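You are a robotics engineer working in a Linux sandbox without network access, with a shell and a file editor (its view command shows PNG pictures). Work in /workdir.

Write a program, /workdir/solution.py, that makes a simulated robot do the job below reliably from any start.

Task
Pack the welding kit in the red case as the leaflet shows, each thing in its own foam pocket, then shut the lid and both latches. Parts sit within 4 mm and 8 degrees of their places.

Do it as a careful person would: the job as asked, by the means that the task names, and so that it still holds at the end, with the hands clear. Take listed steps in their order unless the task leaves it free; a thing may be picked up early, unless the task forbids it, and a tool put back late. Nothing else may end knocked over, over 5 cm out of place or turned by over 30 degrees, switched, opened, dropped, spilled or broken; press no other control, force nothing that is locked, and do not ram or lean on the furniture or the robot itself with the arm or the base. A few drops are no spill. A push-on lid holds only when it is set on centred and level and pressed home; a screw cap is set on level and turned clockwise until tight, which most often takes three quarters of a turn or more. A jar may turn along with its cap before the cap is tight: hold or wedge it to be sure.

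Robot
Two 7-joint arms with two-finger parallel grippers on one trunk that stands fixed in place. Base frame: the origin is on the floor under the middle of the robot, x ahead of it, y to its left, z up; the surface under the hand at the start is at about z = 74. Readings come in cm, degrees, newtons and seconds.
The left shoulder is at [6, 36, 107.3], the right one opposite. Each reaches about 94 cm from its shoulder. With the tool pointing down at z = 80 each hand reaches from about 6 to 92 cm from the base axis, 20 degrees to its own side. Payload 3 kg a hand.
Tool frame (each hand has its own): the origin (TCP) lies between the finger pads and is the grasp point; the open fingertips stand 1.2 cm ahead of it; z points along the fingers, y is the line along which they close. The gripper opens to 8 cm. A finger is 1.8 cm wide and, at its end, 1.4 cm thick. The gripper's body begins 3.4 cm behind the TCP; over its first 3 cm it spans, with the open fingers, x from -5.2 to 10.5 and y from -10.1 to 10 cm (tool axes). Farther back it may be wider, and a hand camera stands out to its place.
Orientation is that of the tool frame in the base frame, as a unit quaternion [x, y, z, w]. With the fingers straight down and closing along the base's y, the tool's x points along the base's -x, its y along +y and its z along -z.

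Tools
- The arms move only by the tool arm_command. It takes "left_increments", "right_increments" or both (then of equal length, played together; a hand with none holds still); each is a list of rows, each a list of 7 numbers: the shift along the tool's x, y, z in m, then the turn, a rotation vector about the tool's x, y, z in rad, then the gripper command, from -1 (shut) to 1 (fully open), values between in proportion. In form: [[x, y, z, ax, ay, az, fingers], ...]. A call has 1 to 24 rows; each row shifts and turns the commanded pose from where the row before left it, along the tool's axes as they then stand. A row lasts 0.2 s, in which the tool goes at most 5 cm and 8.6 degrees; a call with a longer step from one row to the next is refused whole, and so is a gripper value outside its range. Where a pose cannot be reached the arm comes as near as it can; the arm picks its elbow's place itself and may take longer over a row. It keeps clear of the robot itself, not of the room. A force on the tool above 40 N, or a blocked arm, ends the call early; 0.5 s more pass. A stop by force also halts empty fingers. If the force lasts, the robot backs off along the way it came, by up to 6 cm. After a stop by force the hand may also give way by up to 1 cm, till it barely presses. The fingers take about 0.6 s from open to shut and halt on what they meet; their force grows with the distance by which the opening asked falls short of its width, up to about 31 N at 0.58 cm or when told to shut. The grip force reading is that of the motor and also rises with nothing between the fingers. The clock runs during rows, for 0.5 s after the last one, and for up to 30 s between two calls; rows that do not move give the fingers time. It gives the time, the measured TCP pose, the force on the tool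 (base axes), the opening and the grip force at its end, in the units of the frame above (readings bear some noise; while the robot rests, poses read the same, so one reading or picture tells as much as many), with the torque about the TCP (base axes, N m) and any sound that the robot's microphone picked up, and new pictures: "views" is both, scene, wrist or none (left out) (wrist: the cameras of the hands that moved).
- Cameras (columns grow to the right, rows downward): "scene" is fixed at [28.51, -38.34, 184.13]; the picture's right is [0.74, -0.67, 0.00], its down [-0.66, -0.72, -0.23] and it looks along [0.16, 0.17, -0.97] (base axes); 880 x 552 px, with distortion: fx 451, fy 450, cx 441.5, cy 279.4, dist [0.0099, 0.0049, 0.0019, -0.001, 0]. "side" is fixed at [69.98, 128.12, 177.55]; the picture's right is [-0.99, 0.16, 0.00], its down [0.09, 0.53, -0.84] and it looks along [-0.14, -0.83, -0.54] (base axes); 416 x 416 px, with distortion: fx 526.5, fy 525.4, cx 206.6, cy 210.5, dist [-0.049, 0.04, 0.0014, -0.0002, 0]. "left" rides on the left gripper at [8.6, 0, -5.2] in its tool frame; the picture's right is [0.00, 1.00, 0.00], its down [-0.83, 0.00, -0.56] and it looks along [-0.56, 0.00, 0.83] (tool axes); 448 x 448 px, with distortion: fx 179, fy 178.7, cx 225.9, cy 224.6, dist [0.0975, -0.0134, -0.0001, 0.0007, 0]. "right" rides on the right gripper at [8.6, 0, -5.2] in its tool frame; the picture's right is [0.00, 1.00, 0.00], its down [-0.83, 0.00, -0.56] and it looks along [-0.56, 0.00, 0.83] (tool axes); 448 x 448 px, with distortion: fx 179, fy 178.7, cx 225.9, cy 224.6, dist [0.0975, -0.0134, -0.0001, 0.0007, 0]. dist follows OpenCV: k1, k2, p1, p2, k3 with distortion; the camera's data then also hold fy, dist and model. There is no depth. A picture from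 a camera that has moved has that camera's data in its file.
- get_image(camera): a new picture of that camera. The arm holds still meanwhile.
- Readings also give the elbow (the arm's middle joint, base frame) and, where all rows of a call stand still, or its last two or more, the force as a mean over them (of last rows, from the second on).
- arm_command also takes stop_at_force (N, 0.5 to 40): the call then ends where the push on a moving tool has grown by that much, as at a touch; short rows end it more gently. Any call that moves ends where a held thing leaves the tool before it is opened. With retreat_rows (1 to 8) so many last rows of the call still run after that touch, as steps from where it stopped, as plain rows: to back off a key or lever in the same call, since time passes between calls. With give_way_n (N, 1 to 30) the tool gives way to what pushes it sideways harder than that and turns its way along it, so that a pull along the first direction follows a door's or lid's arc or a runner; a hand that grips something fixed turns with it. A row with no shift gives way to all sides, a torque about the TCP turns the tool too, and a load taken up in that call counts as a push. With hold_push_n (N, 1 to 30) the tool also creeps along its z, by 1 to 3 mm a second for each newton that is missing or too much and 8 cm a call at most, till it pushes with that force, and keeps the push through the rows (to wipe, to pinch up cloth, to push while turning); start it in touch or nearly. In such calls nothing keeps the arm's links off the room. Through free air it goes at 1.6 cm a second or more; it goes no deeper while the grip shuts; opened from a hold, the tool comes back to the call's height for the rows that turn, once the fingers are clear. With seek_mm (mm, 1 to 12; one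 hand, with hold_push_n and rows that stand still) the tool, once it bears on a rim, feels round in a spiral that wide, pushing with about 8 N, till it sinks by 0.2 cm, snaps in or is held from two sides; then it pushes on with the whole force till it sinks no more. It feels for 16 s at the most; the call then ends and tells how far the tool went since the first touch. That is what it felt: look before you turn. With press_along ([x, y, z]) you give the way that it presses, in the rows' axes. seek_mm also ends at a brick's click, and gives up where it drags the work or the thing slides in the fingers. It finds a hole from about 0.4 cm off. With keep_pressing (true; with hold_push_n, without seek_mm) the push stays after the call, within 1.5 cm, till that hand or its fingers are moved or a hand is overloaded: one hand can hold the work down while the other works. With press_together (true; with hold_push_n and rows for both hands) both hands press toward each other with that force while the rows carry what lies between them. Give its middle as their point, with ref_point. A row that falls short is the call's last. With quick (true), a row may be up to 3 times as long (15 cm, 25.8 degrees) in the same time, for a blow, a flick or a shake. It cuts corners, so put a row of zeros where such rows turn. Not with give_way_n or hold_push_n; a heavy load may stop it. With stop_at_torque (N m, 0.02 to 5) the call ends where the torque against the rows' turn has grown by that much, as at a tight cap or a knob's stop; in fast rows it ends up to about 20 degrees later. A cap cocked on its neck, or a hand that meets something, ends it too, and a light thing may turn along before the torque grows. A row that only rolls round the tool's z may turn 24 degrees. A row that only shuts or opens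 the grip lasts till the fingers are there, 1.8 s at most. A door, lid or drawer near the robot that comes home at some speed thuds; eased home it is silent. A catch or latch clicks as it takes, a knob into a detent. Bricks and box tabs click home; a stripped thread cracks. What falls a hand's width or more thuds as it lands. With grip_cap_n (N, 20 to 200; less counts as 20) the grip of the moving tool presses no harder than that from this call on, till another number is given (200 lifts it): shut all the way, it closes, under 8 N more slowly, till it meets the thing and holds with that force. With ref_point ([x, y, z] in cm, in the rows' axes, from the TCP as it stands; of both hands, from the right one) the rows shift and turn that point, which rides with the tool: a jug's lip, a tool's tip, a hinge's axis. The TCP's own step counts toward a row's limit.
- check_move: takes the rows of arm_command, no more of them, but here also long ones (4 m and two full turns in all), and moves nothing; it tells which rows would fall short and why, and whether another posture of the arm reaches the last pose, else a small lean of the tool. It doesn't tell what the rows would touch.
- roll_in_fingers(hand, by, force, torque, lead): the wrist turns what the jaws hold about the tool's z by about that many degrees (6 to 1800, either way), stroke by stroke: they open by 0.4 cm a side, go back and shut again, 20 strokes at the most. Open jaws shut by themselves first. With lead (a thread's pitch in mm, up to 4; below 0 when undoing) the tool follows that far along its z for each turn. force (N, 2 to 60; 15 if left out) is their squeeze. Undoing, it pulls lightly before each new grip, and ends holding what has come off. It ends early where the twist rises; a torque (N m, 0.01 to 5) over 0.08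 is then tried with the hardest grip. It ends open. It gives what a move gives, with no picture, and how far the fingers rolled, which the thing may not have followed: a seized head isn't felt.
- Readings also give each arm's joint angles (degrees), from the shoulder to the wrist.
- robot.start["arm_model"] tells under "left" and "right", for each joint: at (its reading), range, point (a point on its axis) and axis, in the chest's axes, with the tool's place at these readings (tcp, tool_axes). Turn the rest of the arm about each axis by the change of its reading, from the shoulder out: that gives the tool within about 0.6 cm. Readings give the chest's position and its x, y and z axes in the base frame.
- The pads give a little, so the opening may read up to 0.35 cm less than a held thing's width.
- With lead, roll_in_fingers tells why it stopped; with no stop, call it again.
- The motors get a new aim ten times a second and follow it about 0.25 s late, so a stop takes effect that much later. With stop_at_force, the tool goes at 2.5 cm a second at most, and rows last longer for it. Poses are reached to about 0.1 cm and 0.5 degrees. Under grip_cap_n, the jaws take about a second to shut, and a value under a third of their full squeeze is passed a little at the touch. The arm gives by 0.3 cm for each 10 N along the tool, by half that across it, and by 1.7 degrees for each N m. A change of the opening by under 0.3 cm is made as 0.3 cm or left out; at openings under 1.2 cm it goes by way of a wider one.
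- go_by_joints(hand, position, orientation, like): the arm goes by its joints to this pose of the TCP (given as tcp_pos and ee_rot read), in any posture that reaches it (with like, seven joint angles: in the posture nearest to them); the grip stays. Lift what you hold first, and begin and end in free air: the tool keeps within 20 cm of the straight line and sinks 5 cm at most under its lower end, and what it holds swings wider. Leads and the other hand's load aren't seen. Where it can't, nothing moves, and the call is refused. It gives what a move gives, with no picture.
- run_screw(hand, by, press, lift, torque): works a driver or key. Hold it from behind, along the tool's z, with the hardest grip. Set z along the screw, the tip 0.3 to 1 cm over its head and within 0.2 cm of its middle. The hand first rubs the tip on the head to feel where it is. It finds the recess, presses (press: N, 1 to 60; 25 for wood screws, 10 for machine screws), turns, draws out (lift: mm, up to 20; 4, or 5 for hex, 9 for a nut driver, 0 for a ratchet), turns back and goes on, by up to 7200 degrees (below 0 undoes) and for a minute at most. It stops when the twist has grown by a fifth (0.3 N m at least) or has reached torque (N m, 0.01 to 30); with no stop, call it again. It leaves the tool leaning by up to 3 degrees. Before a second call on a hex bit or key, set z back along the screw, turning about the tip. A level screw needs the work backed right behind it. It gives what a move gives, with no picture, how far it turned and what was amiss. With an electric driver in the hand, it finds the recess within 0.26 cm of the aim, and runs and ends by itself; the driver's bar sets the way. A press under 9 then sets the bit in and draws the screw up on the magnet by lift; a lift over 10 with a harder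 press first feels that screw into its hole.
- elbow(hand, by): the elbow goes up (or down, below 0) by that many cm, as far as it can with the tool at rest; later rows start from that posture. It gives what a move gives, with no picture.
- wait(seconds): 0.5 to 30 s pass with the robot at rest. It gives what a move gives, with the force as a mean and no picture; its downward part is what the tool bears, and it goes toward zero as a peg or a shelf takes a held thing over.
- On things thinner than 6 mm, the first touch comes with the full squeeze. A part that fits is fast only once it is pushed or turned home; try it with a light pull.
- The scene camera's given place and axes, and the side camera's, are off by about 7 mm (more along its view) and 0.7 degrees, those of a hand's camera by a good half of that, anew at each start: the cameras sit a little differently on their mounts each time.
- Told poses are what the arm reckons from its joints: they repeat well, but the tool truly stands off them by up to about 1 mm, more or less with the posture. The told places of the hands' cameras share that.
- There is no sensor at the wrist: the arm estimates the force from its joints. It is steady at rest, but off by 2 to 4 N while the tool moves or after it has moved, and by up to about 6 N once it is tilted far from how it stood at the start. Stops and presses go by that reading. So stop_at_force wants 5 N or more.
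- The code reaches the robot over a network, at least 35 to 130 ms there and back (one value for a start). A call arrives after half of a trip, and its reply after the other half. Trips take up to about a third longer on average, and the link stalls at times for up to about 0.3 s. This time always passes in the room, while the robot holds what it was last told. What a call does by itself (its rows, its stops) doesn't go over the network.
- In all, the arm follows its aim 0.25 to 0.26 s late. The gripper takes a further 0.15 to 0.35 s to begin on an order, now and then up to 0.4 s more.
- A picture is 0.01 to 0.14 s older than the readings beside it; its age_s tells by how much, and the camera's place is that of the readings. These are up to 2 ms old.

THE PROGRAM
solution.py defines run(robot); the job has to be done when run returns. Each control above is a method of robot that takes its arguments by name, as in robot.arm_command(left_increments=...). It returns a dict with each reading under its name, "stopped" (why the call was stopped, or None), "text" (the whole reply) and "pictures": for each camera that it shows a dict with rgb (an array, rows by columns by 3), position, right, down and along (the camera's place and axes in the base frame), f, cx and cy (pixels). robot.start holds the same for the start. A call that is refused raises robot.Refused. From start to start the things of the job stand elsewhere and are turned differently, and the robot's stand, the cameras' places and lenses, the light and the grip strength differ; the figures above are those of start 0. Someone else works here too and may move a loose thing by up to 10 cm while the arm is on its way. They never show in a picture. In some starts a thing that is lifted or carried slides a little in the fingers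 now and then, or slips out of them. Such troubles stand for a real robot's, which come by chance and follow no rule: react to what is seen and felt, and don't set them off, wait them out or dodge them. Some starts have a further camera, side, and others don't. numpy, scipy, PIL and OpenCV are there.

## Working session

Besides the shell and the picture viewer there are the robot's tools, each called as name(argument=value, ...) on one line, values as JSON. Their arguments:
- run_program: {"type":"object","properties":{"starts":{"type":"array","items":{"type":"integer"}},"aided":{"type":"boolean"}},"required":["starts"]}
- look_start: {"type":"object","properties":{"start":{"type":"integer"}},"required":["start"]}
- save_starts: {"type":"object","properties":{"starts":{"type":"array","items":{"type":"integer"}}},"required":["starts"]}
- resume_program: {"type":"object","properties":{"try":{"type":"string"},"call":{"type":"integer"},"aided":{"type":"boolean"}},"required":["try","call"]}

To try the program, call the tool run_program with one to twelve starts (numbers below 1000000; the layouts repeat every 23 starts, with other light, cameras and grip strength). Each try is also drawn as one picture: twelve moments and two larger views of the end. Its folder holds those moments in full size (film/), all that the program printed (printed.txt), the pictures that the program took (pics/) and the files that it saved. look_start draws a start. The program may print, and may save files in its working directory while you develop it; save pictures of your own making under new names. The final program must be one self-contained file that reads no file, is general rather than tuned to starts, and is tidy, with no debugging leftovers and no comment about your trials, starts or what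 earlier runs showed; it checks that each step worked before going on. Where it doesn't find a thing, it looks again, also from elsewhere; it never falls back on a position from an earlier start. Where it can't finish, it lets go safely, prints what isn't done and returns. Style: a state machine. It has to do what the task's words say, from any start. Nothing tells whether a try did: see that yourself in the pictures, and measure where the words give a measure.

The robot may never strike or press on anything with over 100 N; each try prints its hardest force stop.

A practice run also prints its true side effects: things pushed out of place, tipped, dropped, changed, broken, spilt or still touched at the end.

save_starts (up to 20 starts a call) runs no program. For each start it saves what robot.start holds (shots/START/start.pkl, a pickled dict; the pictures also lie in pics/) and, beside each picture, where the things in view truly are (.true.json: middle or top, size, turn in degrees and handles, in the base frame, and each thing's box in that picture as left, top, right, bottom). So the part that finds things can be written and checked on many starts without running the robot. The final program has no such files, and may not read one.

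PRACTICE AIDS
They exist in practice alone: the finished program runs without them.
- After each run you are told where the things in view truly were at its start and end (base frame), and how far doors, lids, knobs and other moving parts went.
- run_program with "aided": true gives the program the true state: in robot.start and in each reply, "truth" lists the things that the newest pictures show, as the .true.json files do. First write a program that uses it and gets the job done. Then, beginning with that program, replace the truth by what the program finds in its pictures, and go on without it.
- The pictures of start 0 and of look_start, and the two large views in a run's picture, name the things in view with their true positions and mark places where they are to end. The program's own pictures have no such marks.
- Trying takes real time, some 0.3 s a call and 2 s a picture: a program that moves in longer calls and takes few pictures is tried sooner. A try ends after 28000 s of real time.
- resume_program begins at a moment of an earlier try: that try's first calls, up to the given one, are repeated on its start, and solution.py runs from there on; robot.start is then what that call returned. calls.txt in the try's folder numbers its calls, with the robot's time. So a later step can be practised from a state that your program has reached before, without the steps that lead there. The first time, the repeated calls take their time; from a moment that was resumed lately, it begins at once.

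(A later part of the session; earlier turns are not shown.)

```bash
cd /workdir; cat src/a_geometry.py src/b_models.py
```

```text
"""Packs the pipe welding kit into its case, shuts the lid and closes both latches.

Lengths are in cm and angles in degrees. A frame is a 4 x 4 matrix. The case's frame lies in
the middle of the foam's top, with x toward the hinge and z up. A part's frame lies under its
middle as it stands in its pocket.
"""
import itertools
from dataclasses import dataclass, replace
from enum import Enum, auto

import cv2
import numpy as np
from scipy import ndimage
from scipy.sparse.csgraph import dijkstra
from scipy.spatial.transform import Rotation


# ---------------------------------------------------------------------------- geometry

def frame(at=(0, 0, 0), turn=(0, 0, 0)):
    """The frame at a point, turned by a rotation vector."""
    result = np.eye(4)
    result[:3, :3] = cv2.Rodrigues(np.radians(np.asarray(turn, float)))[0]
    result[:3, 3] = at
    return result


def shift(x=0.0, y=0.0, z=0.0):
    return frame((x, y, z))


def spin(x=0.0, y=0.0, z=0.0):
    return frame(turn=(x, y, z))


def inverse(pose):
    return np.linalg.inv(pose)


def carry(pose, points):
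    return np.asarray(points, float) @ pose[:3, :3].T + pose[:3, 3]


def unit(vectors):
    return vectors / np.maximum(np.linalg.norm(vectors, axis=-1, keepdims=True), 1e-9)


def turn_of(pose):
    return Rotation.from_matrix(pose[:3, :3]).as_rotvec(degrees=True)


def heading(pose):
    return np.degrees(np.arctan2(pose[1, 0], pose[0, 0]))


def slant(pose):
    """The angle between a frame's z and the vertical, up or down."""
    return np.degrees(np.arccos(min(1.0, abs(pose[2, 2]))))


def apart(a, b):
    """The distance and the angle between two frames."""
    return np.linalg.norm(a[:3, 3] - b[:3, 3]), np.linalg.norm(turn_of(inverse(a) @ b))


def turned(pose, turn):
    """The frame turned about its own origin by a rotation vector in the outer axes."""
    return frame(pose[:3, 3], turn) @ shift(*-pose[:3, 3]) @ pose


def turn_between(a, b):
    """The shortest rotation vector that takes the direction a to b."""
    axis = np.cross(a, b)
    return unit(axis) * np.degrees(np.arctan2(np.linalg.norm(axis), np.dot(a, b)))


def tool(at, yaw=0.0, lean=(0, 0, 0)):
    """A tool pose with the fingers down. At yaw 0 its camera is on the robot's side."""
    return frame(at, lean) @ spin(z=yaw) @ spin(y=180)


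def circle(count):
    angles = np.arange(count) * 2 * np.pi / count
    return np.c_[np.cos(angles), np.sin(angles), np.zeros(count)]


def spread(low, high, step):
    """The middles of equal stretches, none longer than step, from low to high."""
    count = max(1, int(np.ceil((high - low) / step)))
    return low + (np.arange(count) + 0.5) * (high - low) / count


@dataclass
class Solid:
    """A box, or a cylinder about its frame's z."""
    pose: np.ndarray
    half: np.ndarray
    round: bool = False
    colour: str = ""

    def moved(self, pose):
        return replace(self, pose=pose @ self.pose)

    def local(self, points):
        return (points - self.pose[:3, 3]) @ self.pose[:3, :3]

    def distance(self, points):
        local = np.abs(self.local(points))
        if self.round:
            local = np.stack([np.hypot(local[..., 0], local[..., 1]), local[..., 2]], -1)
        over = local - self.half[-local.shape[-1]:]
        return np.linalg.norm(np.maximum(over, 0), axis=-1) + np.minimum(over.max(-1), 0)

    def met(self, eye, points, grow=0.0):
        """Where each ray enters, as a share of the way from eye to its point, else infinity."""
        start = self.local(eye)
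        way = self.local(points) - start + 1e-9
        half = np.maximum(self.half + grow, 1e-3)
        a, b = (-half - start) / way, (half - start) / way
        enter, leave = np.minimum(a, b).max(-1), np.maximum(a, b).min(-1)
        if self.round:
            square = way[..., 0] ** 2 + way[..., 1] ** 2
            middle = -(way[..., :2] @ start[:2]) / square
            depth = middle ** 2 - (start[:2] @ start[:2] - half[0] ** 2) / square
            reach = np.sqrt(np.maximum(depth, 0))
            enter, leave = np.maximum(enter, middle - reach), np.minimum(leave, middle + reach)
        return np.where((enter < leave) & (leave > 0), enter, np.inf)

    def shell(self, step):
        """Points all over the surface."""
        lines = [np.linspace(-h, h, int(np.ceil(2 * h / step)) + 1) for h in self.half]
        if self.round:
            ring = circle(max(8, int(2 * np.pi * self.half[0] / step))) * self.half[0]
            points = np.vstack([ring + (0, 0, z) for z in lines[2]])
        else:
            points = np.stack(np.meshgrid(*lines), -1).reshape(-1, 3)
            points = points[np.isclose(np.abs(points), self.half).any(1)]
        return carry(self.pose, points)

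    def outline(self, eye, step):
        """Points on the outline as seen from eye: their places, tangents and outward ways."""
        eye, half, axes, found = self.local(eye), self.half, np.eye(3), []
        if self.round:
            ring = circle(max(12, int(2 * np.pi * half[0] / step)))
            side_seen = ring @ eye > half[0]
            for sign in (-1, 1):
                rim = ring[side_seen != (sign * eye[2] > half[2])]
                found.append((rim * half[0] + sign * half[2] * axes[2], np.cross(axes[2], rim),
                              rim + sign * axes[2]))
            off = np.hypot(eye[0], eye[1])
            for sign in (-1, 1) if off > half[0] else ():
                angle = np.arctan2(eye[1], eye[0]) + sign * np.arccos(half[0] / off)
                out = np.array([np.cos(angle), np.sin(angle), 0])
                points = out * half[0] + spread(-half[2], half[2], step)[:, None] * axes[2]
                found.append((points, points * 0 + axes[2], points * 0 + out))
        else:
            for k, a, b in itertools.product(range(3), (-1, 1), (-1, 1)):
                i, j = (k + 1) % 3, (k + 2) % 3
                if (a * eye[i] > half[i]) != (b * eye[j] > half[j]):
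                    out = a * axes[i] + b * axes[j]
                    points = out * half + spread(-half[k], half[k], step)[:, None] * axes[k]
                    found.append((points, points * 0 + axes[k], points * 0 + out))
        points, along, out = (np.vstack(column) for column in zip(*found or [np.zeros((3, 0, 3))]))
        return carry(self.pose, points), along @ self.pose[:3, :3].T, out @ self.pose[:3, :3].T


def box(x0, x1, y0, y1, z0, z1, colour=""):
    low, high = np.array([x0, y0, z0], float), np.array([x1, y1, z1], float)
    return Solid(frame((low + high) / 2), np.abs(high - low) / 2, False, colour)


def rod(start, end, radius, colour=""):
    start, end = np.asarray(start, float), np.asarray(end, float)
    half = np.array([radius, radius, np.linalg.norm(end - start) / 2])
    return Solid(frame((start + end) / 2, turn_between((0, 0, 1), end - start)), half, True, colour)


def disc(radius, z0, z1, colour="", x=0.0, y=0.0):
    return rod((x, y, z0), (x, y, z1), radius, colour)


def moved(pose, solids):
    return [solid.moved(pose) for solid in solids]


def clearance(solids, poses, points, enough):
    """For each pose, how far the points that ride on it stay from the solids, up to enough."""
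    least = np.full(len(poses), float(enough))
    middle = (points.min(0) + points.max(0)) / 2
    reach = np.linalg.norm(points - middle, axis=1).max()
    middles = poses[:, :3, :3] @ middle + poses[:, :3, 3]
    for solid in solids:
        near = (solid.distance(middles) - reach < least) & (least > -0.5)
        if near.any():
            at = points @ poses[near, :3, :3].transpose(0, 2, 1) + poses[near, None, :3, 3]
            least[near] = np.minimum(least[near], solid.distance(at).min(1))
    return least


def distance(solids, points):
    """How far each point is from the nearest of the solids."""
    return np.min([solid.distance(points) for solid in solids], axis=0)


def cloud(solids, step):
    return np.vstack([solid.shell(step) for solid in solids])


def hidden(solids, eye, points, grow=0.0, share=1.0):
    """Which of the points the solids hide from the eye."""
    result = np.zeros(points.shape[:-1], bool)
    for solid in solids:
        result |= solid.met(eye, points, grow) < share
    return result


# ---------------------------------------------------------------------------- the hand

FINGERTIP = 1.2
FULL_OPENING = 8.0
CAMERA_AT = np.array([8.6, 0.0, -5.2])
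CAMERA_SLANT = 34.0
PALM = [box(-2.1, 2.1, -10.1, 10.1, -6, -3.4), box(-3.1, 3.1, -10.1, 10.1, -10, -6),
        box(-5.2, -2, -1.5, 1.5, -8, -3.9)]
CAMERA_BODY = [box(7, 10.5, -1.8, 1.8, -7.5, -3.7), box(3, 7, -1, 1, -9, -6.5)]
WRIST = [disc(4.6, -27, -10), box(-3, 3, -9, 9, -14.5, -10)]


def fingers(opening):
    sections = ((0.9, 1.4, -0.6, FINGERTIP), (1.0, 2.1, -2.0, -0.6), (1.05, 2.7, -3.4, -2.0))
    return [box(-width, width, side * opening / 2, side * (opening / 2 + thickness), back, front)
            for side in (-1, 1) for width, thickness, back, front in sections]


# ---------------------------------------------------------------------------- the case and the bench

BENCH_HEIGHT = 74.0
FOAM_HEIGHT = 2.18
RIM = 1.0
HINGE = (12.0, 0.0, RIM)
LID_OPEN = 105.0
LID_LOW = 30.0
LATCHES = (-11.0, 11.0)


def walls(z0, z1):
    return [box(-11.7, -11.3, -19.2, 19.2, z0, z1), box(11.3, 11.7, -19.2, 19.2, z0, z1),
            box(-11.7, 11.7, -19.2, -18.8, z0, z1), box(-11.7, 11.7, 18.8, 19.2, z0, z1)]


FOAM = box(-11.3, 11.3, -18.8, 18.8, -FOAM_HEIGHT, 0)
TRAY = walls(-FOAM_HEIGHT, RIM) + [box(-13.2, -11.7, -5.2, 5.2, -1.2, 0.2)]
LID = walls(RIM, 4.8) + [box(-11.7, 11.7, -19.2, 19.2, 4.4, 4.8)]
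FLAPS = [box(-17.3, -11.7, y - 1.5, y + 1.5, 2.2, 3.4) for y in LATCHES]

BENCH = box(-21.6, 47.6, -45.7, 150, -6, -FOAM_HEIGHT)
STAND = [box(26.2, 47.6, -25.5, 25.5, 16.2, 18), box(26.2, 47.6, -25.5, -23.7, -FOAM_HEIGHT, 18),
         box(26.2, 47.6, 23.7, 25.5, -FOAM_HEIGHT, 18)]
LEAFLET = box(0, 8, -22.5, 21, 0, 31).moved(shift(26.4, 0, 18.2) @ spin(y=31))
FURNITURE = STAND + [LEAFLET, box(-60, 50, -56, -45.7, -20, 100), box(47.6, 58, -50, 150, -20, 100),
                     box(14, 47.6, 49, 66, -FOAM_HEIGHT, 5.5), box(13, 47.6, 64, 110, -FOAM_HEIGHT, 9),
                     box(24, 47.6, 60, 110, 9, 45)]


def lid_frame(angle):
    """How the lid is moved from shut when it stands open by an angle."""
    return frame(HINGE, (0, angle, 0)) @ inverse(frame(HINGE))


def polygon_edges(corners, step=0.3):
    """Points along a clockwise polygon: their places, tangents and outward ways."""
    corners = np.c_[corners, np.zeros(len(corners))]
    points, along = [], []
    for a, b in zip(corners, np.roll(corners, -1, 0)):
        length = np.linalg.norm(b - a)
        if length > 0.8:
            points.append(a + spread(0.15, length - 0.15, step)[:, None] * unit(b - a))
            along.append(points[-1] * 0 + unit(b - a))
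    return np.vstack(points), np.vstack(along), np.cross((0, 0, 1), np.vstack(along))


def oblong_edges(x0, x1, y0, y1):
    return polygon_edges([(x1, y1), (x1, y0), (x0, y0), (x0, y1)])


def circle_edges(x, y, radius, z=0.0):
    ring = circle(max(12, int(radius * 20)))
    return ring * radius + (x, y, z), np.cross((0, 0, 1), ring), ring


def joined(edge_sets):
    return tuple(np.vstack(column) for column in zip(*edge_sets))


def painted(edges, colour):
    """Edges, with the contrast of the colour that lies inside them."""
    return (*edges, np.tile(CONTRASTS[colour], (len(edges[0]), 1)))


# ---------------------------------------------------------------------------- the kit

# How the colour just outside a thing differs from its own. The fourth figure takes a step of either sign.
CONTRASTS = {"dark": (0.33, 0.33, 0.33, 0), "hole": (0.33, 0.33, 0.33, 0), "white": (-0.33, -0.33, -0.33, 0),
             "metal": (0, 0, 0, 1), "blue": (0.6, 0.3, -0.9, 0), "yellow": (-0.3, -0.3, 0.6, 0),
             "orange": (-0.7, 0.25, 0.45, 0), "green": (0.45, -0.9, 0.45, 0), "wood": (-0.7, 0, 0.7, 0)}
HUES = {"blue": (-136, 30), "yellow": (50, 14), "orange": (26, 13), "green": (143, 30), "wood": (36, 14)}


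@dataclass
class Grip:
    """Where the fingertips take a part, and how wide it is there. At yaw 0 they close along its y."""
    at: tuple
    width: float
    yaws: tuple = tuple(range(0, 360, 15))


@dataclass(eq=False)
class Kind:
    """A sort of part, with its pockets (x, y, yaw). It looks the same after a turn by repeat."""
    name: str
    solids: list
    grips: list
    pockets: list
    depth: float = 1.6
    repeat: float = 0.0
    outlines: list = None
    focus: float = 1.3

    def __post_init__(self):
        self.shell = cloud(self.solids, 0.6)
        self.height = self.shell[:, 2].max()
        self.colours = {solid.colour for solid in self.solids} - {""}
        self.colours -= {"hole", "metal"} if self.colours & {"dark", "green"} else set()
        self.radius = np.hypot(*self.shell[:, :2].T).max()
        self.outlines = self.outlines or [circle_edges(x, y, self.radius + 0.06) for x, y, _ in self.pockets]

    def edges(self, eye):
        """The edges that show from eye."""
        found = []
        for solid in self.solids:
            if solid.colour:
                edges = painted(solid.outline(eye, np.clip(self.radius / 8, 0.12, 0.5)), solid.colour)
                alike = [other for other in self.solids if other is not solid and other.colour == solid.colour]
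                lost = hidden(alike, eye, edges[0], -0.01, np.inf) | hidden(self.solids, eye, edges[0], -0.03)
                found.append([column[~lost] for column in edges])
        return joined(found)


def mark(radius, z, colour, x=0.0, y=0.0):
    return disc(radius, z, z + 0.01, colour, x, y)


def cup(size, radius, height, bore, y):
    return Kind(f"{size} cup die", [disc(radius, 0, height, "dark"), mark(bore, height, "hole")],
                [Grip((0, 0, 1.9), 2 * radius)], [(-3.23, y, 0)])


def nose(size, radius, shoulder, height, tip, y):
    return Kind(f"{size} nose die",
                [disc(radius, 0, shoulder, "dark"), disc(tip, shoulder, height, "dark"), mark(0.41, height, "hole")],
                [Grip((0, 0, shoulder + 0.3), 2 * tip)], [(-8.63, y, 0)])


WELDER = Kind(
    "welder",
    [box(-5.31, -0.6, -4.73, 5.01, 0.1, 4.15, "green"), rod((-0.6, 2.35, 2.15), (11.1, 2.35, 2.15), 1.69, "green"),
     box(-5.67, -4.5, -5.24, -0.06, 3.9, 4.2, "green"), box(-6.7, -4.5, -5.24, 0, 0, 3.7),
     box(-7.45, -5.31, 0.2, 4.7, 0.4, 3.8), box(-14.55, -7.45, 0.69, 4.19, 1.25, 2.97, "metal"),
     mark(0.36, 2.97, "hole", -12.95, 2.4), mark(0.36, 2.97, "hole", -10.36, 2.4),
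     box(0.7, 13.2, -5, -1.6, 0, 2.8), box(11.1, 14.6, -2, 3.2, 1, 3), disc(1.35, 4.15, 5.9, "", -2.7, -0.15)],
    [Grip((-3.65, -0.8, 2.4), 6.1, (90, 270))], [(5.6, 3.48, -90)], 1.6, 360,
    [polygon_edges([(9.9, 18.22), (9.9, 11.07), (10.41, 11.07), (10.41, 8.95), (10.81, 8.95), (10.81, 3.9),
                    (9.92, 3.9), (9.92, -7.86), (8.86, -7.86), (8.86, -11.26), (3.51, -11.26), (3.51, -9.76),
                    (0.46, -9.76), (0.46, 2.91), (3.81, 2.91), (3.81, -7.78), (6.05, -7.78), (6.05, 3.9),
                    (0.19, 3.9), (0.19, 10.33), (5.56, 10.33), (5.56, 11.07), (6.07, 11.07), (6.07, 18.22)])], 3.3)
CUPS = [cup("small", 1.58, 3.1, 1.1, 15.845), cup("medium", 1.88, 3.2, 1.35, 10.54),
        cup("large", 2.28, 3.42, 1.69, 4.433)]
NOSES = [nose("small", 1.58, 1.88, 3.48, 0.91, 15.84), nose("medium", 1.88, 2.0, 3.6, 1.18, 10.535),
         nose("large", 2.28, 2.05, 3.78, 1.53, 4.433)]
COUPLER = Kind("coupler", [disc(1.44, 0, 3.38), mark(1.44, 3.39, "white"), mark(0.98, 3.4, "hole")],
               [Grip((0, 0, 1.9), 2.88)], [(2.98, 16.055, 0), (2.98, 12.25, 0)], focus=3.3)
BOLT = Kind("bolt", [disc(0.3, 0, 2.5, "metal"), disc(0.65, 2.5, 3.3, "metal"), mark(0.33, 3.3, "hole")],
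            [Grip((0, 0, 2.2), 1.3)], [(2.185, y, 0) for y in (-12.785, -14.988, -17.19)],
            outlines=[circle_edges(2.185, y, 0.39) for y in (-12.785, -14.988, -17.19)], focus=3.3)
TAPE = Kind(
    "tape measure",
    [box(-2.45, 2.45, -2.45, 0.25, 0, 2.6, "yellow"), disc(2.2, 0, 2.6, "yellow", 0.25, 0.25),
     disc(1.3, 0, 2.6, "yellow", -1.15, 1.15), box(-2.45, 0.25, 0, 1.15, 0, 2.6, "yellow"),
     box(-1.15, 0.25, 0, 2.45, 0, 2.6, "yellow"), mark(1.46, 2.6, "dark")],
    [Grip((0, -0.4, 1.7), 4.9, (90, 270)), Grip((-0.4, 0, 1.7), 4.9, (0, 180))], [(7.595, -14.99, -90)], 1.1, 360,
    [oblong_edges(5.01, 10.18, -17.58, -12.4)])
MARKER = Kind(
    "marker", [rod((0, -5, 0.75), (0, 1.8, 0.75), 0.75, "white"), rod((0, 1.8, 0.75), (0, 5, 0.75), 0.75, "dark")],
    [Grip((0, y, 0.25), 1.5, (90, 270)) for y in (0, -1.5, 1.5, -3, 3)], [(-5.625, -0.965, -90)], 0.7, 360,
    [oblong_edges(-10.71, -0.54, -1.85, -0.08)])
FOOT = Kind("stand foot", [box(-4, 4, -1, 1, 0, 2.2, "blue"), mark(0.4, 2.2, "white")],
            [Grip((x, 0, 1.2), 2.0, (0, 180)) for x in (0, -1.5, 1.5, -3, 3)],
            [(-2.02, -8.27, 90), (-8.82, -8.27, 90)], 0.9, 180,
            [oblong_edges(-3.085, -0.96, -12.335, -4.21), oblong_edges(-9.88, -7.755, -12.335, -4.21)])
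KEY = Kind(
    "key", [rod((0, -3.6, 0.8), (0, 3.6, 0.8), 0.8, "orange"), rod((0.8, 0, 0.76), (11.2, 0, 0.3), 0.3, "dark")],
    [Grip((0, y, 0.3), 1.6, (90, 270)) for y in (-1.9, 1.9)], [(-5.425, -16.275, 90)], 0.95, 360,
    [polygon_edges([(-1.74, -15.39), (-1.74, -17.16), (-9.09, -17.16), (-9.09, -15.39), (-5.88, -15.39),
                    (-5.88, -4.87), (-4.99, -4.87), (-4.99, -15.39)])])
KIT = [WELDER, *CUPS, *NOSES, COUPLER, BOLT, TAPE, MARKER, FOOT, KEY]  # In the order of the leaflet.
BLOCK = Kind("wooden block", [box(-4.6, 4.6, -1.35, 1.35, 0, 1.8, "wood")], [], [], repeat=180)


@dataclass(eq=False)
class Pocket:
    """A pocket in the foam: the frame of its part in the case's, and the edges of its mouth."""
    kind: Kind
    pose: np.ndarray
    edges: tuple


POCKETS = [Pocket(kind, frame((x, y, -kind.depth), (0, 0, yaw)), painted(outline, "dark"))
           for kind in KIT for (x, y, yaw), outline in zip(kind.pockets, kind.outlines)]
```

```bash
cd /workdir; cat src/c_vision.py src/d_arm.py
```

```text
# ---------------------------------------------------------------------------- pictures

class View:
    """A picture, balanced so that the grey of the bench is about 1, with its camera."""

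    def __init__(self, picture, arm=None, cover=()):
        axes = np.array([picture["right"], picture["down"], picture["along"]], float).T
        self.told = frame(picture["position"], Rotation.from_matrix(axes).as_rotvec(degrees=True))
        self.focal = np.array([picture["f"], picture.get("fy", picture["f"])], float)
        self.centre = np.array([picture["cx"], picture["cy"]], float)
        self.lens = picture.get("dist", [0] * 5)
        self.arm, self.cover = arm, list(cover)
        image = np.asarray(picture["rgb"], np.float32)
        pixels = image[:image.shape[0] * 3 // 5:4, ::4].reshape(-1, 3)
        plain = pixels[(np.ptp(pixels, axis=1) < 0.3 * pixels.max(1)) & (pixels.max(1) > 50)]
        self.image = cv2.GaussianBlur(image / np.median(plain if len(plain) > 50 else pixels + 1, 0), (0, 0), 0.6)

    @property
    def pose(self):
        return self.told @ self.arm.mount if self.arm else self.told

    @property
    def eye(self):
        return self.pose[:3, 3]

    def project(self, points, pose=None):
        pose = self.pose if pose is None else pose
        local = (points - pose[:3, 3]) @ pose[:3, :3]
        x, y = np.moveaxis(np.clip(local[..., :2] / np.maximum(local[..., 2:], 1e-3), -1.6, 1.6), -1, 0)
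        k1, k2, p1, p2, k3 = self.lens
        r = x * x + y * y
        gain = 1 + r * (k1 + r * (k2 + r * k3))
        bent = [x * gain + 2 * p1 * x * y + p2 * (r + 2 * x * x), y * gain + 2 * p2 * x * y + p1 * (r + 2 * y * y)]
        return np.stack(bent, -1) * self.focal + self.centre

    def sample(self, pixels):
        pixels = pixels.astype(np.float32)
        return cv2.remap(self.image, pixels[..., 0], pixels[..., 1], cv2.INTER_CUBIC, None, cv2.BORDER_REPLICATE)

    def sees(self, points, solids=(), grow=0.15):
        pixels = self.project(points)
        inside = ((pixels > 5) & (pixels < np.array(self.image.shape[1::-1]) - 6)).all(-1)
        inside &= (points - self.eye) @ self.pose[:3, 2] > 2
        inside[inside] = ~(hidden(self.cover, self.eye, points[inside], 0.3)
                           | hidden(solids, self.eye, points[inside], grow))
        return inside

    def edges(self, points, along, out, contrast, reach):
        """Looks across each model edge, up to reach pixels, for the strongest step of its contrast.

        Gives where that lies, the way across the edge and how clear the step is, from 0 to 1.
        """
        pixels = self.project(points)
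        tangent = unit(self.project(points + 0.01 * along) - pixels)
        across = tangent[:, ::-1] * (1, -1)
        across *= np.sign(((self.project(points + 0.01 * out) - pixels) * across).sum(1, keepdims=True) + 1e-12)
        offsets = np.arange(-round(reach * 4) - 4, round(reach * 4) + 5) / 4
        lines = pixels[:, None] + offsets[:, None] * across[:, None]
        colours = sum(self.sample(lines + side * tangent[:, None]) for side in (-1, 0, 1)) / 3
        steps = colours[:, 6:] - colours[:, :-6]
        steps = (steps * contrast[:, None, :3]).sum(-1) + np.abs(steps.mean(-1)) * contrast[:, 3:]
        best, rows = steps[:, 1:-1].argmax(1) + 1, np.arange(len(points))
        before, peak, after = (steps[rows, best + k] for k in (-1, 0, 1))
        clear = np.clip(peak / (colours.mean((1, 2)) + 0.15) / 0.04 - 0.4, 0, 1) * (peak >= np.maximum(before, after))
        offset = offsets[best + 3] + (clear > 0) * (after - before) / (8 * np.abs(2 * peak - before - after) + 1e-9)
        return pixels + offset[:, None] * across, across, clear


def adjust(misses, weights, start, doubt, scale):
    """The values near zero, within their doubt, that make the misses (pixels) small; outliers count little."""
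    values = start.copy()
    for _ in range(3):
        miss = misses(values)
        slopes = np.stack([(misses(values + step) - miss) / 1e-3 for step in np.eye(len(values)) * 1e-3], 1)
        weighted = slopes.T * weights / (1 + (miss / scale) ** 2) ** 2
        values -= np.linalg.solve(weighted @ slopes + np.diag(doubt ** -2), weighted @ miss + values / doubt ** 2)
    return values


@dataclass
class Fit:
    """A fitted frame, the share of the edges in view that agree with it, and how many were in view."""
    pose: np.ndarray
    agreement: float = 0.0
    count: int = 0


def fit(views, model, pose, doubt, reaches, solids=(), axes=np.eye(4), arm=None):
    """Fits a thing's frame to the edges of its model, and the mount of an arm's camera if one is given.

    The doubt tells how far the thing may be shifted along the axes, and turned about them.
    """
    pivot = axes.copy()
    pivot[:3, 3] = pose[:3, 3]
    rest = inverse(pivot) @ pose
    doubt = np.r_[doubt, [0.3] * 3 + [0.5] * 3 if arm else []]
    values = np.r_[np.zeros(6), np.r_[arm.mount[:3, 3], turn_of(arm.mount)] if arm else []]

    def placed(v):
        return pivot @ frame(v[:3], v[3:6]) @ rest

    def misses(v):
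        now, mount = placed(v), frame(v[6:9], v[9:]) if arm else None
        return np.concatenate([
            ((view.project(carry(now, points), view.told @ mount if arm else None) - found) * across).sum(1)
            for view, points, found, across, _ in matches])

    for reach in reaches:
        pose, matches = placed(values), []
        for view in views:
            edges = model(carry(inverse(pose), view.eye))
            points, along, out, contrast = (column[view.sees(carry(pose, edges[0]), solids)] for column in edges)
            if len(points):
                matches.append((view, points, *view.edges(
                    carry(pose, points), along @ pose[:3, :3].T, out @ pose[:3, :3].T, contrast, reach)))
        if not matches:
            return Fit(pose)
        clear = np.concatenate([match[-1] for match in matches])
        values = adjust(misses, 2 * clear, values, doubt, max(0.6, reach / 2))
        if arm:
            arm.mount = frame(values[6:9], values[9:])
    slack = np.concatenate([0.3 + 0.025 * view.focal[0] / np.linalg.norm(carry(pose, points) - view.eye, axis=1)
                            for view, points, *_ in matches])
    return Fit(placed(values), np.mean(clear * np.clip(2 - np.abs(misses(values)) / slack, 0, 1)), len(clear))


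def plane_points(pose, xs, ys, z):
    return carry(pose, np.stack([*np.meshgrid(xs, ys), np.full((len(ys), len(xs)), z)], -1))


def redness(colours):
    red, green, blue = np.moveaxis(colours, -1, 0)
    return np.clip(((red - np.maximum(green, blue)) / (red + 0.1) - 0.25) * 5, 0, 1) * (green < 1.4 * blue + 0.05)


def spot_case(view):
    """The case's frame, roughly, from its red rim; and how well that matches, up to 1."""
    cell = 0.3
    xs, ys = np.arange(0, 100, cell), np.arange(-80, 50, cell)
    points = plane_points(np.eye(4), xs, ys, BENCH_HEIGHT + FOAM_HEIGHT + RIM)
    red = (redness(view.sample(view.project(points))) * view.sees(points)).astype(np.float32)
    span = np.arange(-90, 91) * cell
    best = (-np.inf, None)
    for yaw in np.arange(-45, 46, 1.5):
        local = np.abs(plane_points(spin(z=-yaw), span, span, 0))
        inset = np.minimum(11.5 - local[..., 0], 19 - local[..., 1])
        rim, within = np.abs(inset) < 0.3, (inset > 1.2) & (inset < 3)
        match = cv2.filter2D(red, -1, (rim / rim.sum() - within / within.sum()).astype(np.float32),
                             borderType=cv2.BORDER_CONSTANT)
        row, column = np.unravel_index(match.argmax(), match.shape)
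        if match.max() > best[0]:
            best = match.max(), frame((xs[column], ys[row], BENCH_HEIGHT + FOAM_HEIGHT), (0, 0, yaw))
    return best[1], best[0]


class TopView:
    """The views merged into one picture from above, sharp at a height over the bench."""

    CELL = 0.2

    def __init__(self, views, bench, height, solids):
        xs, ys = np.arange(-21.2, 46, self.CELL), np.arange(-45, 58, self.CELL)
        points = plane_points(bench, xs, ys, height - FOAM_HEIGHT)
        total, weights = np.zeros(points.shape), np.full(points.shape[:2], 1e-9)
        for view in views:
            far = np.linalg.norm(view.eye - points, axis=-1)
            steep = (view.eye[2] - points[..., 2]) / far
            seen = (steep > 0.45) & (far < 42)
            seen[seen] = view.sees(points[seen], solids)
            weight = seen * steep ** 3 / far ** 2
            total += weight[..., None] * view.sample(view.project(points))
            weights += weight
        self.points, self.seen, self.yaw = points, weights > 1e-6, heading(bench)
        nearest = ndimage.distance_transform_edt(~self.seen, return_distances=False, return_indices=True)
        shades = np.log(np.maximum(total / weights[..., None], 0) + 0.1)[tuple(nearest)].astype(np.float32)
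        self.light = shades.mean(-1)
        self.tint = (shades - self.light[..., None]) @ np.exp(np.radians([0, 120, 240]) * 1j)

    def showing(self, colour):
        """How strongly each cell shows a colour."""
        if colour in HUES:
            hue, spread_of_hue = HUES[colour]
            off = np.angle(self.tint * np.exp(-1j * np.radians(hue)), deg=True)
            return np.minimum(np.abs(self.tint), 0.7) * np.exp(-(off / spread_of_hue) ** 2)
        return self.light * (-1 if colour in ("dark", "hole") else 1) - 0.5 * np.abs(self.tint)

    def match(self, kind, rest):
        """How well the kind's colours match at each cell, with its frame at rest over that cell."""
        cells = int((kind.radius + 3) / self.CELL)
        points = plane_points(np.eye(4), *[np.arange(-cells, cells + 1) * self.CELL] * 2, 0)
        tops = np.array([solid.moved(rest).met(np.array([0, 0, 1e3]), points) for solid in kind.solids])
        colours = np.where(np.isfinite(tops.min(0)), np.array([s.colour for s in kind.solids])[tops.argmin(0)], "")
        scores = []
        for colour in kind.colours:
            inside = colours == colour
            if inside.any():
                around = ndimage.binary_dilation(inside, iterations=2 if kind.radius < 1.5 else 4) & ~inside
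                scores.append(cv2.filter2D(self.showing(colour).astype(np.float32), -1,
                                           (inside / inside.sum() - around / around.sum()).astype(np.float32)))
        return np.prod(np.maximum(scores, 0), axis=0) ** (1 / len(scores))

    def guesses(self, kind, rest, free, count):
        """Frames in which a part of that kind may rest, at up to count places among the free cells."""
        yaws = np.arange(0, kind.repeat or (1 if rest[2, 2] > 0.9 else 360), 10)
        scores = np.array([self.match(kind, spin(z=yaw) @ rest) for yaw in yaws])
        best = scores.max(0) * (self.seen & free)
        rows, columns = np.nonzero((best == ndimage.maximum_filter(best, 13)) & (best > 0.02))
        for k in np.argsort(-best[rows, columns])[:count]:
            by_yaw = scores[:, rows[k], columns[k]]
            peaks = (by_yaw >= np.maximum(np.roll(by_yaw, 1), np.roll(by_yaw, -1))) & (by_yaw > 0.85 * by_yaw.max())
            for yaw in yaws[peaks][np.argsort(-by_yaw[peaks])[:4]]:
                yield frame((*self.points[rows[k], columns[k], :2], BENCH_HEIGHT), (0, 0, self.yaw + yaw)) @ rest


# ---------------------------------------------------------------------------- the arms

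class Setback(Exception):
    """A step did not work out as planned."""


@dataclass
class Load:
    """A part in the fingers, with its frame in the tool's and the width at which it is held."""
    kind: Kind
    pose: np.ndarray
    width: float


class Arm:
    """One arm: its readings, its kinematics with the elbow up, and its moves."""

    BODY = [(cloud(PALM, 1.4), 0.4), (cloud(CAMERA_BODY, 1.2), 0.4), (cloud(WRIST, 2.2), 0.9)]
    ELBOW_PLAY = np.array([0.5, 0.5, 1, 1, 1, 1.5, 1.5, 1.5, 1.5, 1.5, 1])
    CENTRING = np.array([0, 0, 1.0, 0, 0.15, 0, 0])
    JOINT_MARGINS = np.array([[10, -10], [8, -8], [20, -20], [30, -5], [20, -20], [8, -8], [10, -10]])

    def __init__(self, robot, side):
        self.robot, self.side = robot, side
        model = robot.start["arm_model"][side]
        chest = frame(robot.start["chest position"])
        chest[:3, :3] = np.transpose(robot.start["chest axes"])
        self.rest_angles = np.array(model["at"], float)
        self.limits = np.array(model["range"], float) + self.JOINT_MARGINS
        self.pivots = carry(chest, model["point"])
        self.axes = unit(np.array(model["axis"]) @ chest[:3, :3].T)
        self.shoulder, self.sense = self.pivots[0], np.sign(self.axes[0, 2])
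        self.column = disc(11, -35, 8).moved(frame(self.shoulder))
        self.parking = tool(self.shoulder + (32, 0, 20))
        self.mount = np.eye(4)
        self.load = None
        self.read(robot.start)
        self.rest_pose = self.aim = self.pose
        self.opening = min(self.width, FULL_OPENING)

    def read(self, reply):
        self.reply = reply
        self.pose = frame(reply[self.side + "_tcp_pos"],
                          Rotation.from_quat(reply[self.side + "_ee_rot"]).as_rotvec(degrees=True))
        self.width = reply[self.side + "_width"]
        self.force = np.array(reply[self.side + "_contact_force"], float)
        self.angles = np.array(reply[self.side + "_joint angles"], float)

    # Kinematics

    def chain(self, angles):
        """The joints' points and axes and the tool's pose, for each row of joint angles."""
        motion = np.tile(np.eye(4), (len(angles), 1, 1))
        pivots, axes = [], []
        for pivot, axis, change in zip(self.pivots, self.axes, np.radians(angles - self.rest_angles).T):
            pivots.append(motion[:, :3, :3] @ pivot + motion[:, :3, 3])
            axes.append(motion[:, :3, :3] @ axis)
            step = np.tile(np.eye(4), (len(angles), 1, 1))
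            step[:, :3, :3] = Rotation.from_rotvec(change[:, None] * axis).as_matrix()
            step[:, :3, 3] = pivot - step[:, :3, :3] @ pivot
            motion = motion @ step
        return np.stack(pivots, 1), np.stack(axes, 1), motion @ self.rest_pose

    def postures(self, poses):
        """The joint angles for each pose, and whether the arm reaches it well inside its ranges."""
        poses = np.array(poses)
        wrists = poses[:, :3, 3] - 21 * poses[:, :3, 2] - self.shoulder
        bearing = np.degrees(np.arctan2(wrists[:, 1], wrists[:, 0]))
        yaw = np.degrees(np.arctan2(-poses[:, 0, 1] - poses[:, 1, 0], poses[:, 1, 1] - poses[:, 0, 0]))
        middle = self.limits[6].mean()
        angles = np.tile([0.0, 0, 0, 125, 0, 55, 0], (len(poses), 1))
        angles[:, 0] = self.sense * bearing
        angles[:, 6] = middle + (self.sense * (bearing - yaw) - middle + 180) % 360 - 180
        for pull in np.geomspace(0.3, 3e-4, 14):
            pivots, axes, reached = self.chain(angles)
            twist = Rotation.from_matrix(poses[:, :3, :3] @ reached[:, :3, :3].transpose(0, 2, 1)).as_rotvec()
            miss = np.c_[(poses - reached)[:, :3, 3] / 30, twist]
            slopes = np.concatenate([np.cross(axes, reached[:, None, :3, 3] - pivots) / 30, axes], 2)
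            change = np.linalg.solve(slopes @ slopes.transpose(0, 2, 1) + pull * np.diag(self.CENTRING + 0.02),
                                     slopes @ miss[..., None] - pull * (self.CENTRING * np.radians(angles))[..., None])
            angles += np.degrees(np.clip(change[..., 0], -0.5, 0.5))
        inside = ((angles >= self.limits[:, 0]) & (angles <= self.limits[:, 1])).all(1)
        return angles, inside & (np.abs(miss).max(1) < 0.002)

    def links(self, angles):
        """Balls that cover the links: their middles for each row of joint angles, and their radii."""
        pivots, axes, _ = self.chain(angles)
        wrist, inward, back = pivots[:, 5], axes[:, 5] * self.sense, unit(pivots[:, 3] - pivots[:, 5])
        back = axes[:, 4] * np.sign((axes[:, 4] * back).sum(1, keepdims=True))
        balls = [(wrist + along * back + aside * inward, radius) for along, aside, radius in (
            (0, 1, 5.5), (0, 7.5, 5.8), (7, 7.5, 5.5), (14, 5, 6.5), (21, 1.5, 7), (29, 0, 7), (36, 0, 7.5))]
        balls += [(pivots[:, 3] + aside * axes[:, 3], 7.5) for aside in (-5, 5)]
        balls += [(pivots[:, 2], 7.5), ((pivots[:, 2] + pivots[:, 0]) / 2, 7)]
        return np.stack([middle for middle, _ in balls], 1), np.array([radius for _, radius in balls])

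    def room_in(self, angles, solids, opening, load=None, enough=1.5):
        """How much room the arm has to spare in each posture; below zero if it touches."""
        middles, radii = self.links(angles)
        poses = self.chain(angles)[2]
        spare = np.minimum((distance(solids, middles) - radii - self.ELBOW_PLAY).min(1), enough)
        clouds = [(cloud(fingers(opening), 0.5), 0.0)] + self.BODY
        for points, pad in clouds + ([(carry(load.pose, load.kind.shell), 0.0)] if load else []):
            free = spare > -0.5
            spare[free] = np.minimum(spare[free],
                                     clearance(solids + [self.column], poses[free], points, enough + pad) - pad)
        return spare

    def room(self, poses, solids, opening, load=None, enough=1.5):
        """How much room the arm has to spare at each pose; far below zero where it cannot reach."""
        _, first, same = np.unique(np.round(poses, 3) + 0.0, axis=0, return_index=True, return_inverse=True)
        angles, reachable = self.postures(np.array(poses)[first])
        spare = np.full(len(first), -99.0)
        if reachable.any():
            spare[reachable] = self.room_in(angles[reachable], solids, opening, load, enough)
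        return spare[same.ravel()]

    def solids(self, pose=None):
        """The arm as an obstacle, where it is or with its tool at a pose."""
        middles, radii = self.links(self.angles[None] if pose is None else self.postures([pose])[0])
        hand = PALM + CAMERA_BODY + WRIST + fingers(self.width)
        hand += moved(self.load.pose, self.load.kind.solids) if self.load else []
        return (moved(self.pose if pose is None else pose, hand) + [self.column]
                + [disc(r + 1, -r, r).moved(frame(middle)) for middle, r in zip(middles[0], radii)])

    # Moves

    def command(self, rows, **options):
        self.read(self.robot.arm_command(**{self.side + "_increments": rows}, **options))
        return self.reply["stopped"]

    def row(self, step=np.eye(4)):
        return [*map(float, step[:3, 3] / 100), *map(float, np.radians(turn_of(step))),
                float(np.clip(2 * self.opening / FULL_OPENING - 1, -1, 1))]

    def travel(self, *goals, step=2.0, turn=4.0, **options):
        """Goes straight through the poses, in rows of at most step and turn. Tells whether it was stopped."""
        poses = [self.aim]
        for goal in goals:
            start, change = poses[-1], inverse(poses[-1]) @ goal
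            count = max(1, int(np.ceil(max(np.divide(apart(start, goal), (step, turn))) - 1e-6)))
            poses += [start @ frame(change[:3, 3] * share, turn_of(change) * share)
                      for share in np.arange(1, count + 1) / count]
        rows = [self.row(inverse(a) @ b) for a, b in zip(poses, poses[1:])]
        for first in range(0, len(rows), 24):
            if self.command(rows[first:first + 24], **options):
                self.aim = self.pose
                return True
        self.aim = poses[-1]
        return False

    def move(self, *goals, **options):
        """Goes straight through the poses, where nothing should be in the way."""
        self.travel(*goals, **options)
        self.check_arrival()

    def swing(self, pose, angles):
        """Goes by the joints to a pose in a posture."""
        self.read(self.robot.go_by_joints(hand=self.side, position=pose[:3, 3].tolist(), like=angles.tolist(),
                                          orientation=Rotation.from_matrix(pose[:3, :3]).as_quat().tolist()))
        self.aim = pose
        self.check_arrival()

    def check_arrival(self):
        far, angle = apart(self.pose, self.aim)
        if self.reply["stopped"] or far > 1.0 or angle > 4:
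            self.aim = self.pose
            raise Setback(f"the {self.side} arm did not get through ({self.reply['stopped'] or 'out of reach'})")

    def grip(self, opening, squeeze=200):
        self.opening = float(np.clip(opening, 0, FULL_OPENING))
        self.command([self.row()] * 4, grip_cap_n=squeeze)

    def look(self):
        self.command([self.row()], views="wrist")
        cover = PALM + fingers(self.width)
        return View(self.reply["pictures"][self.side], self, moved(self.pose, cover))
```

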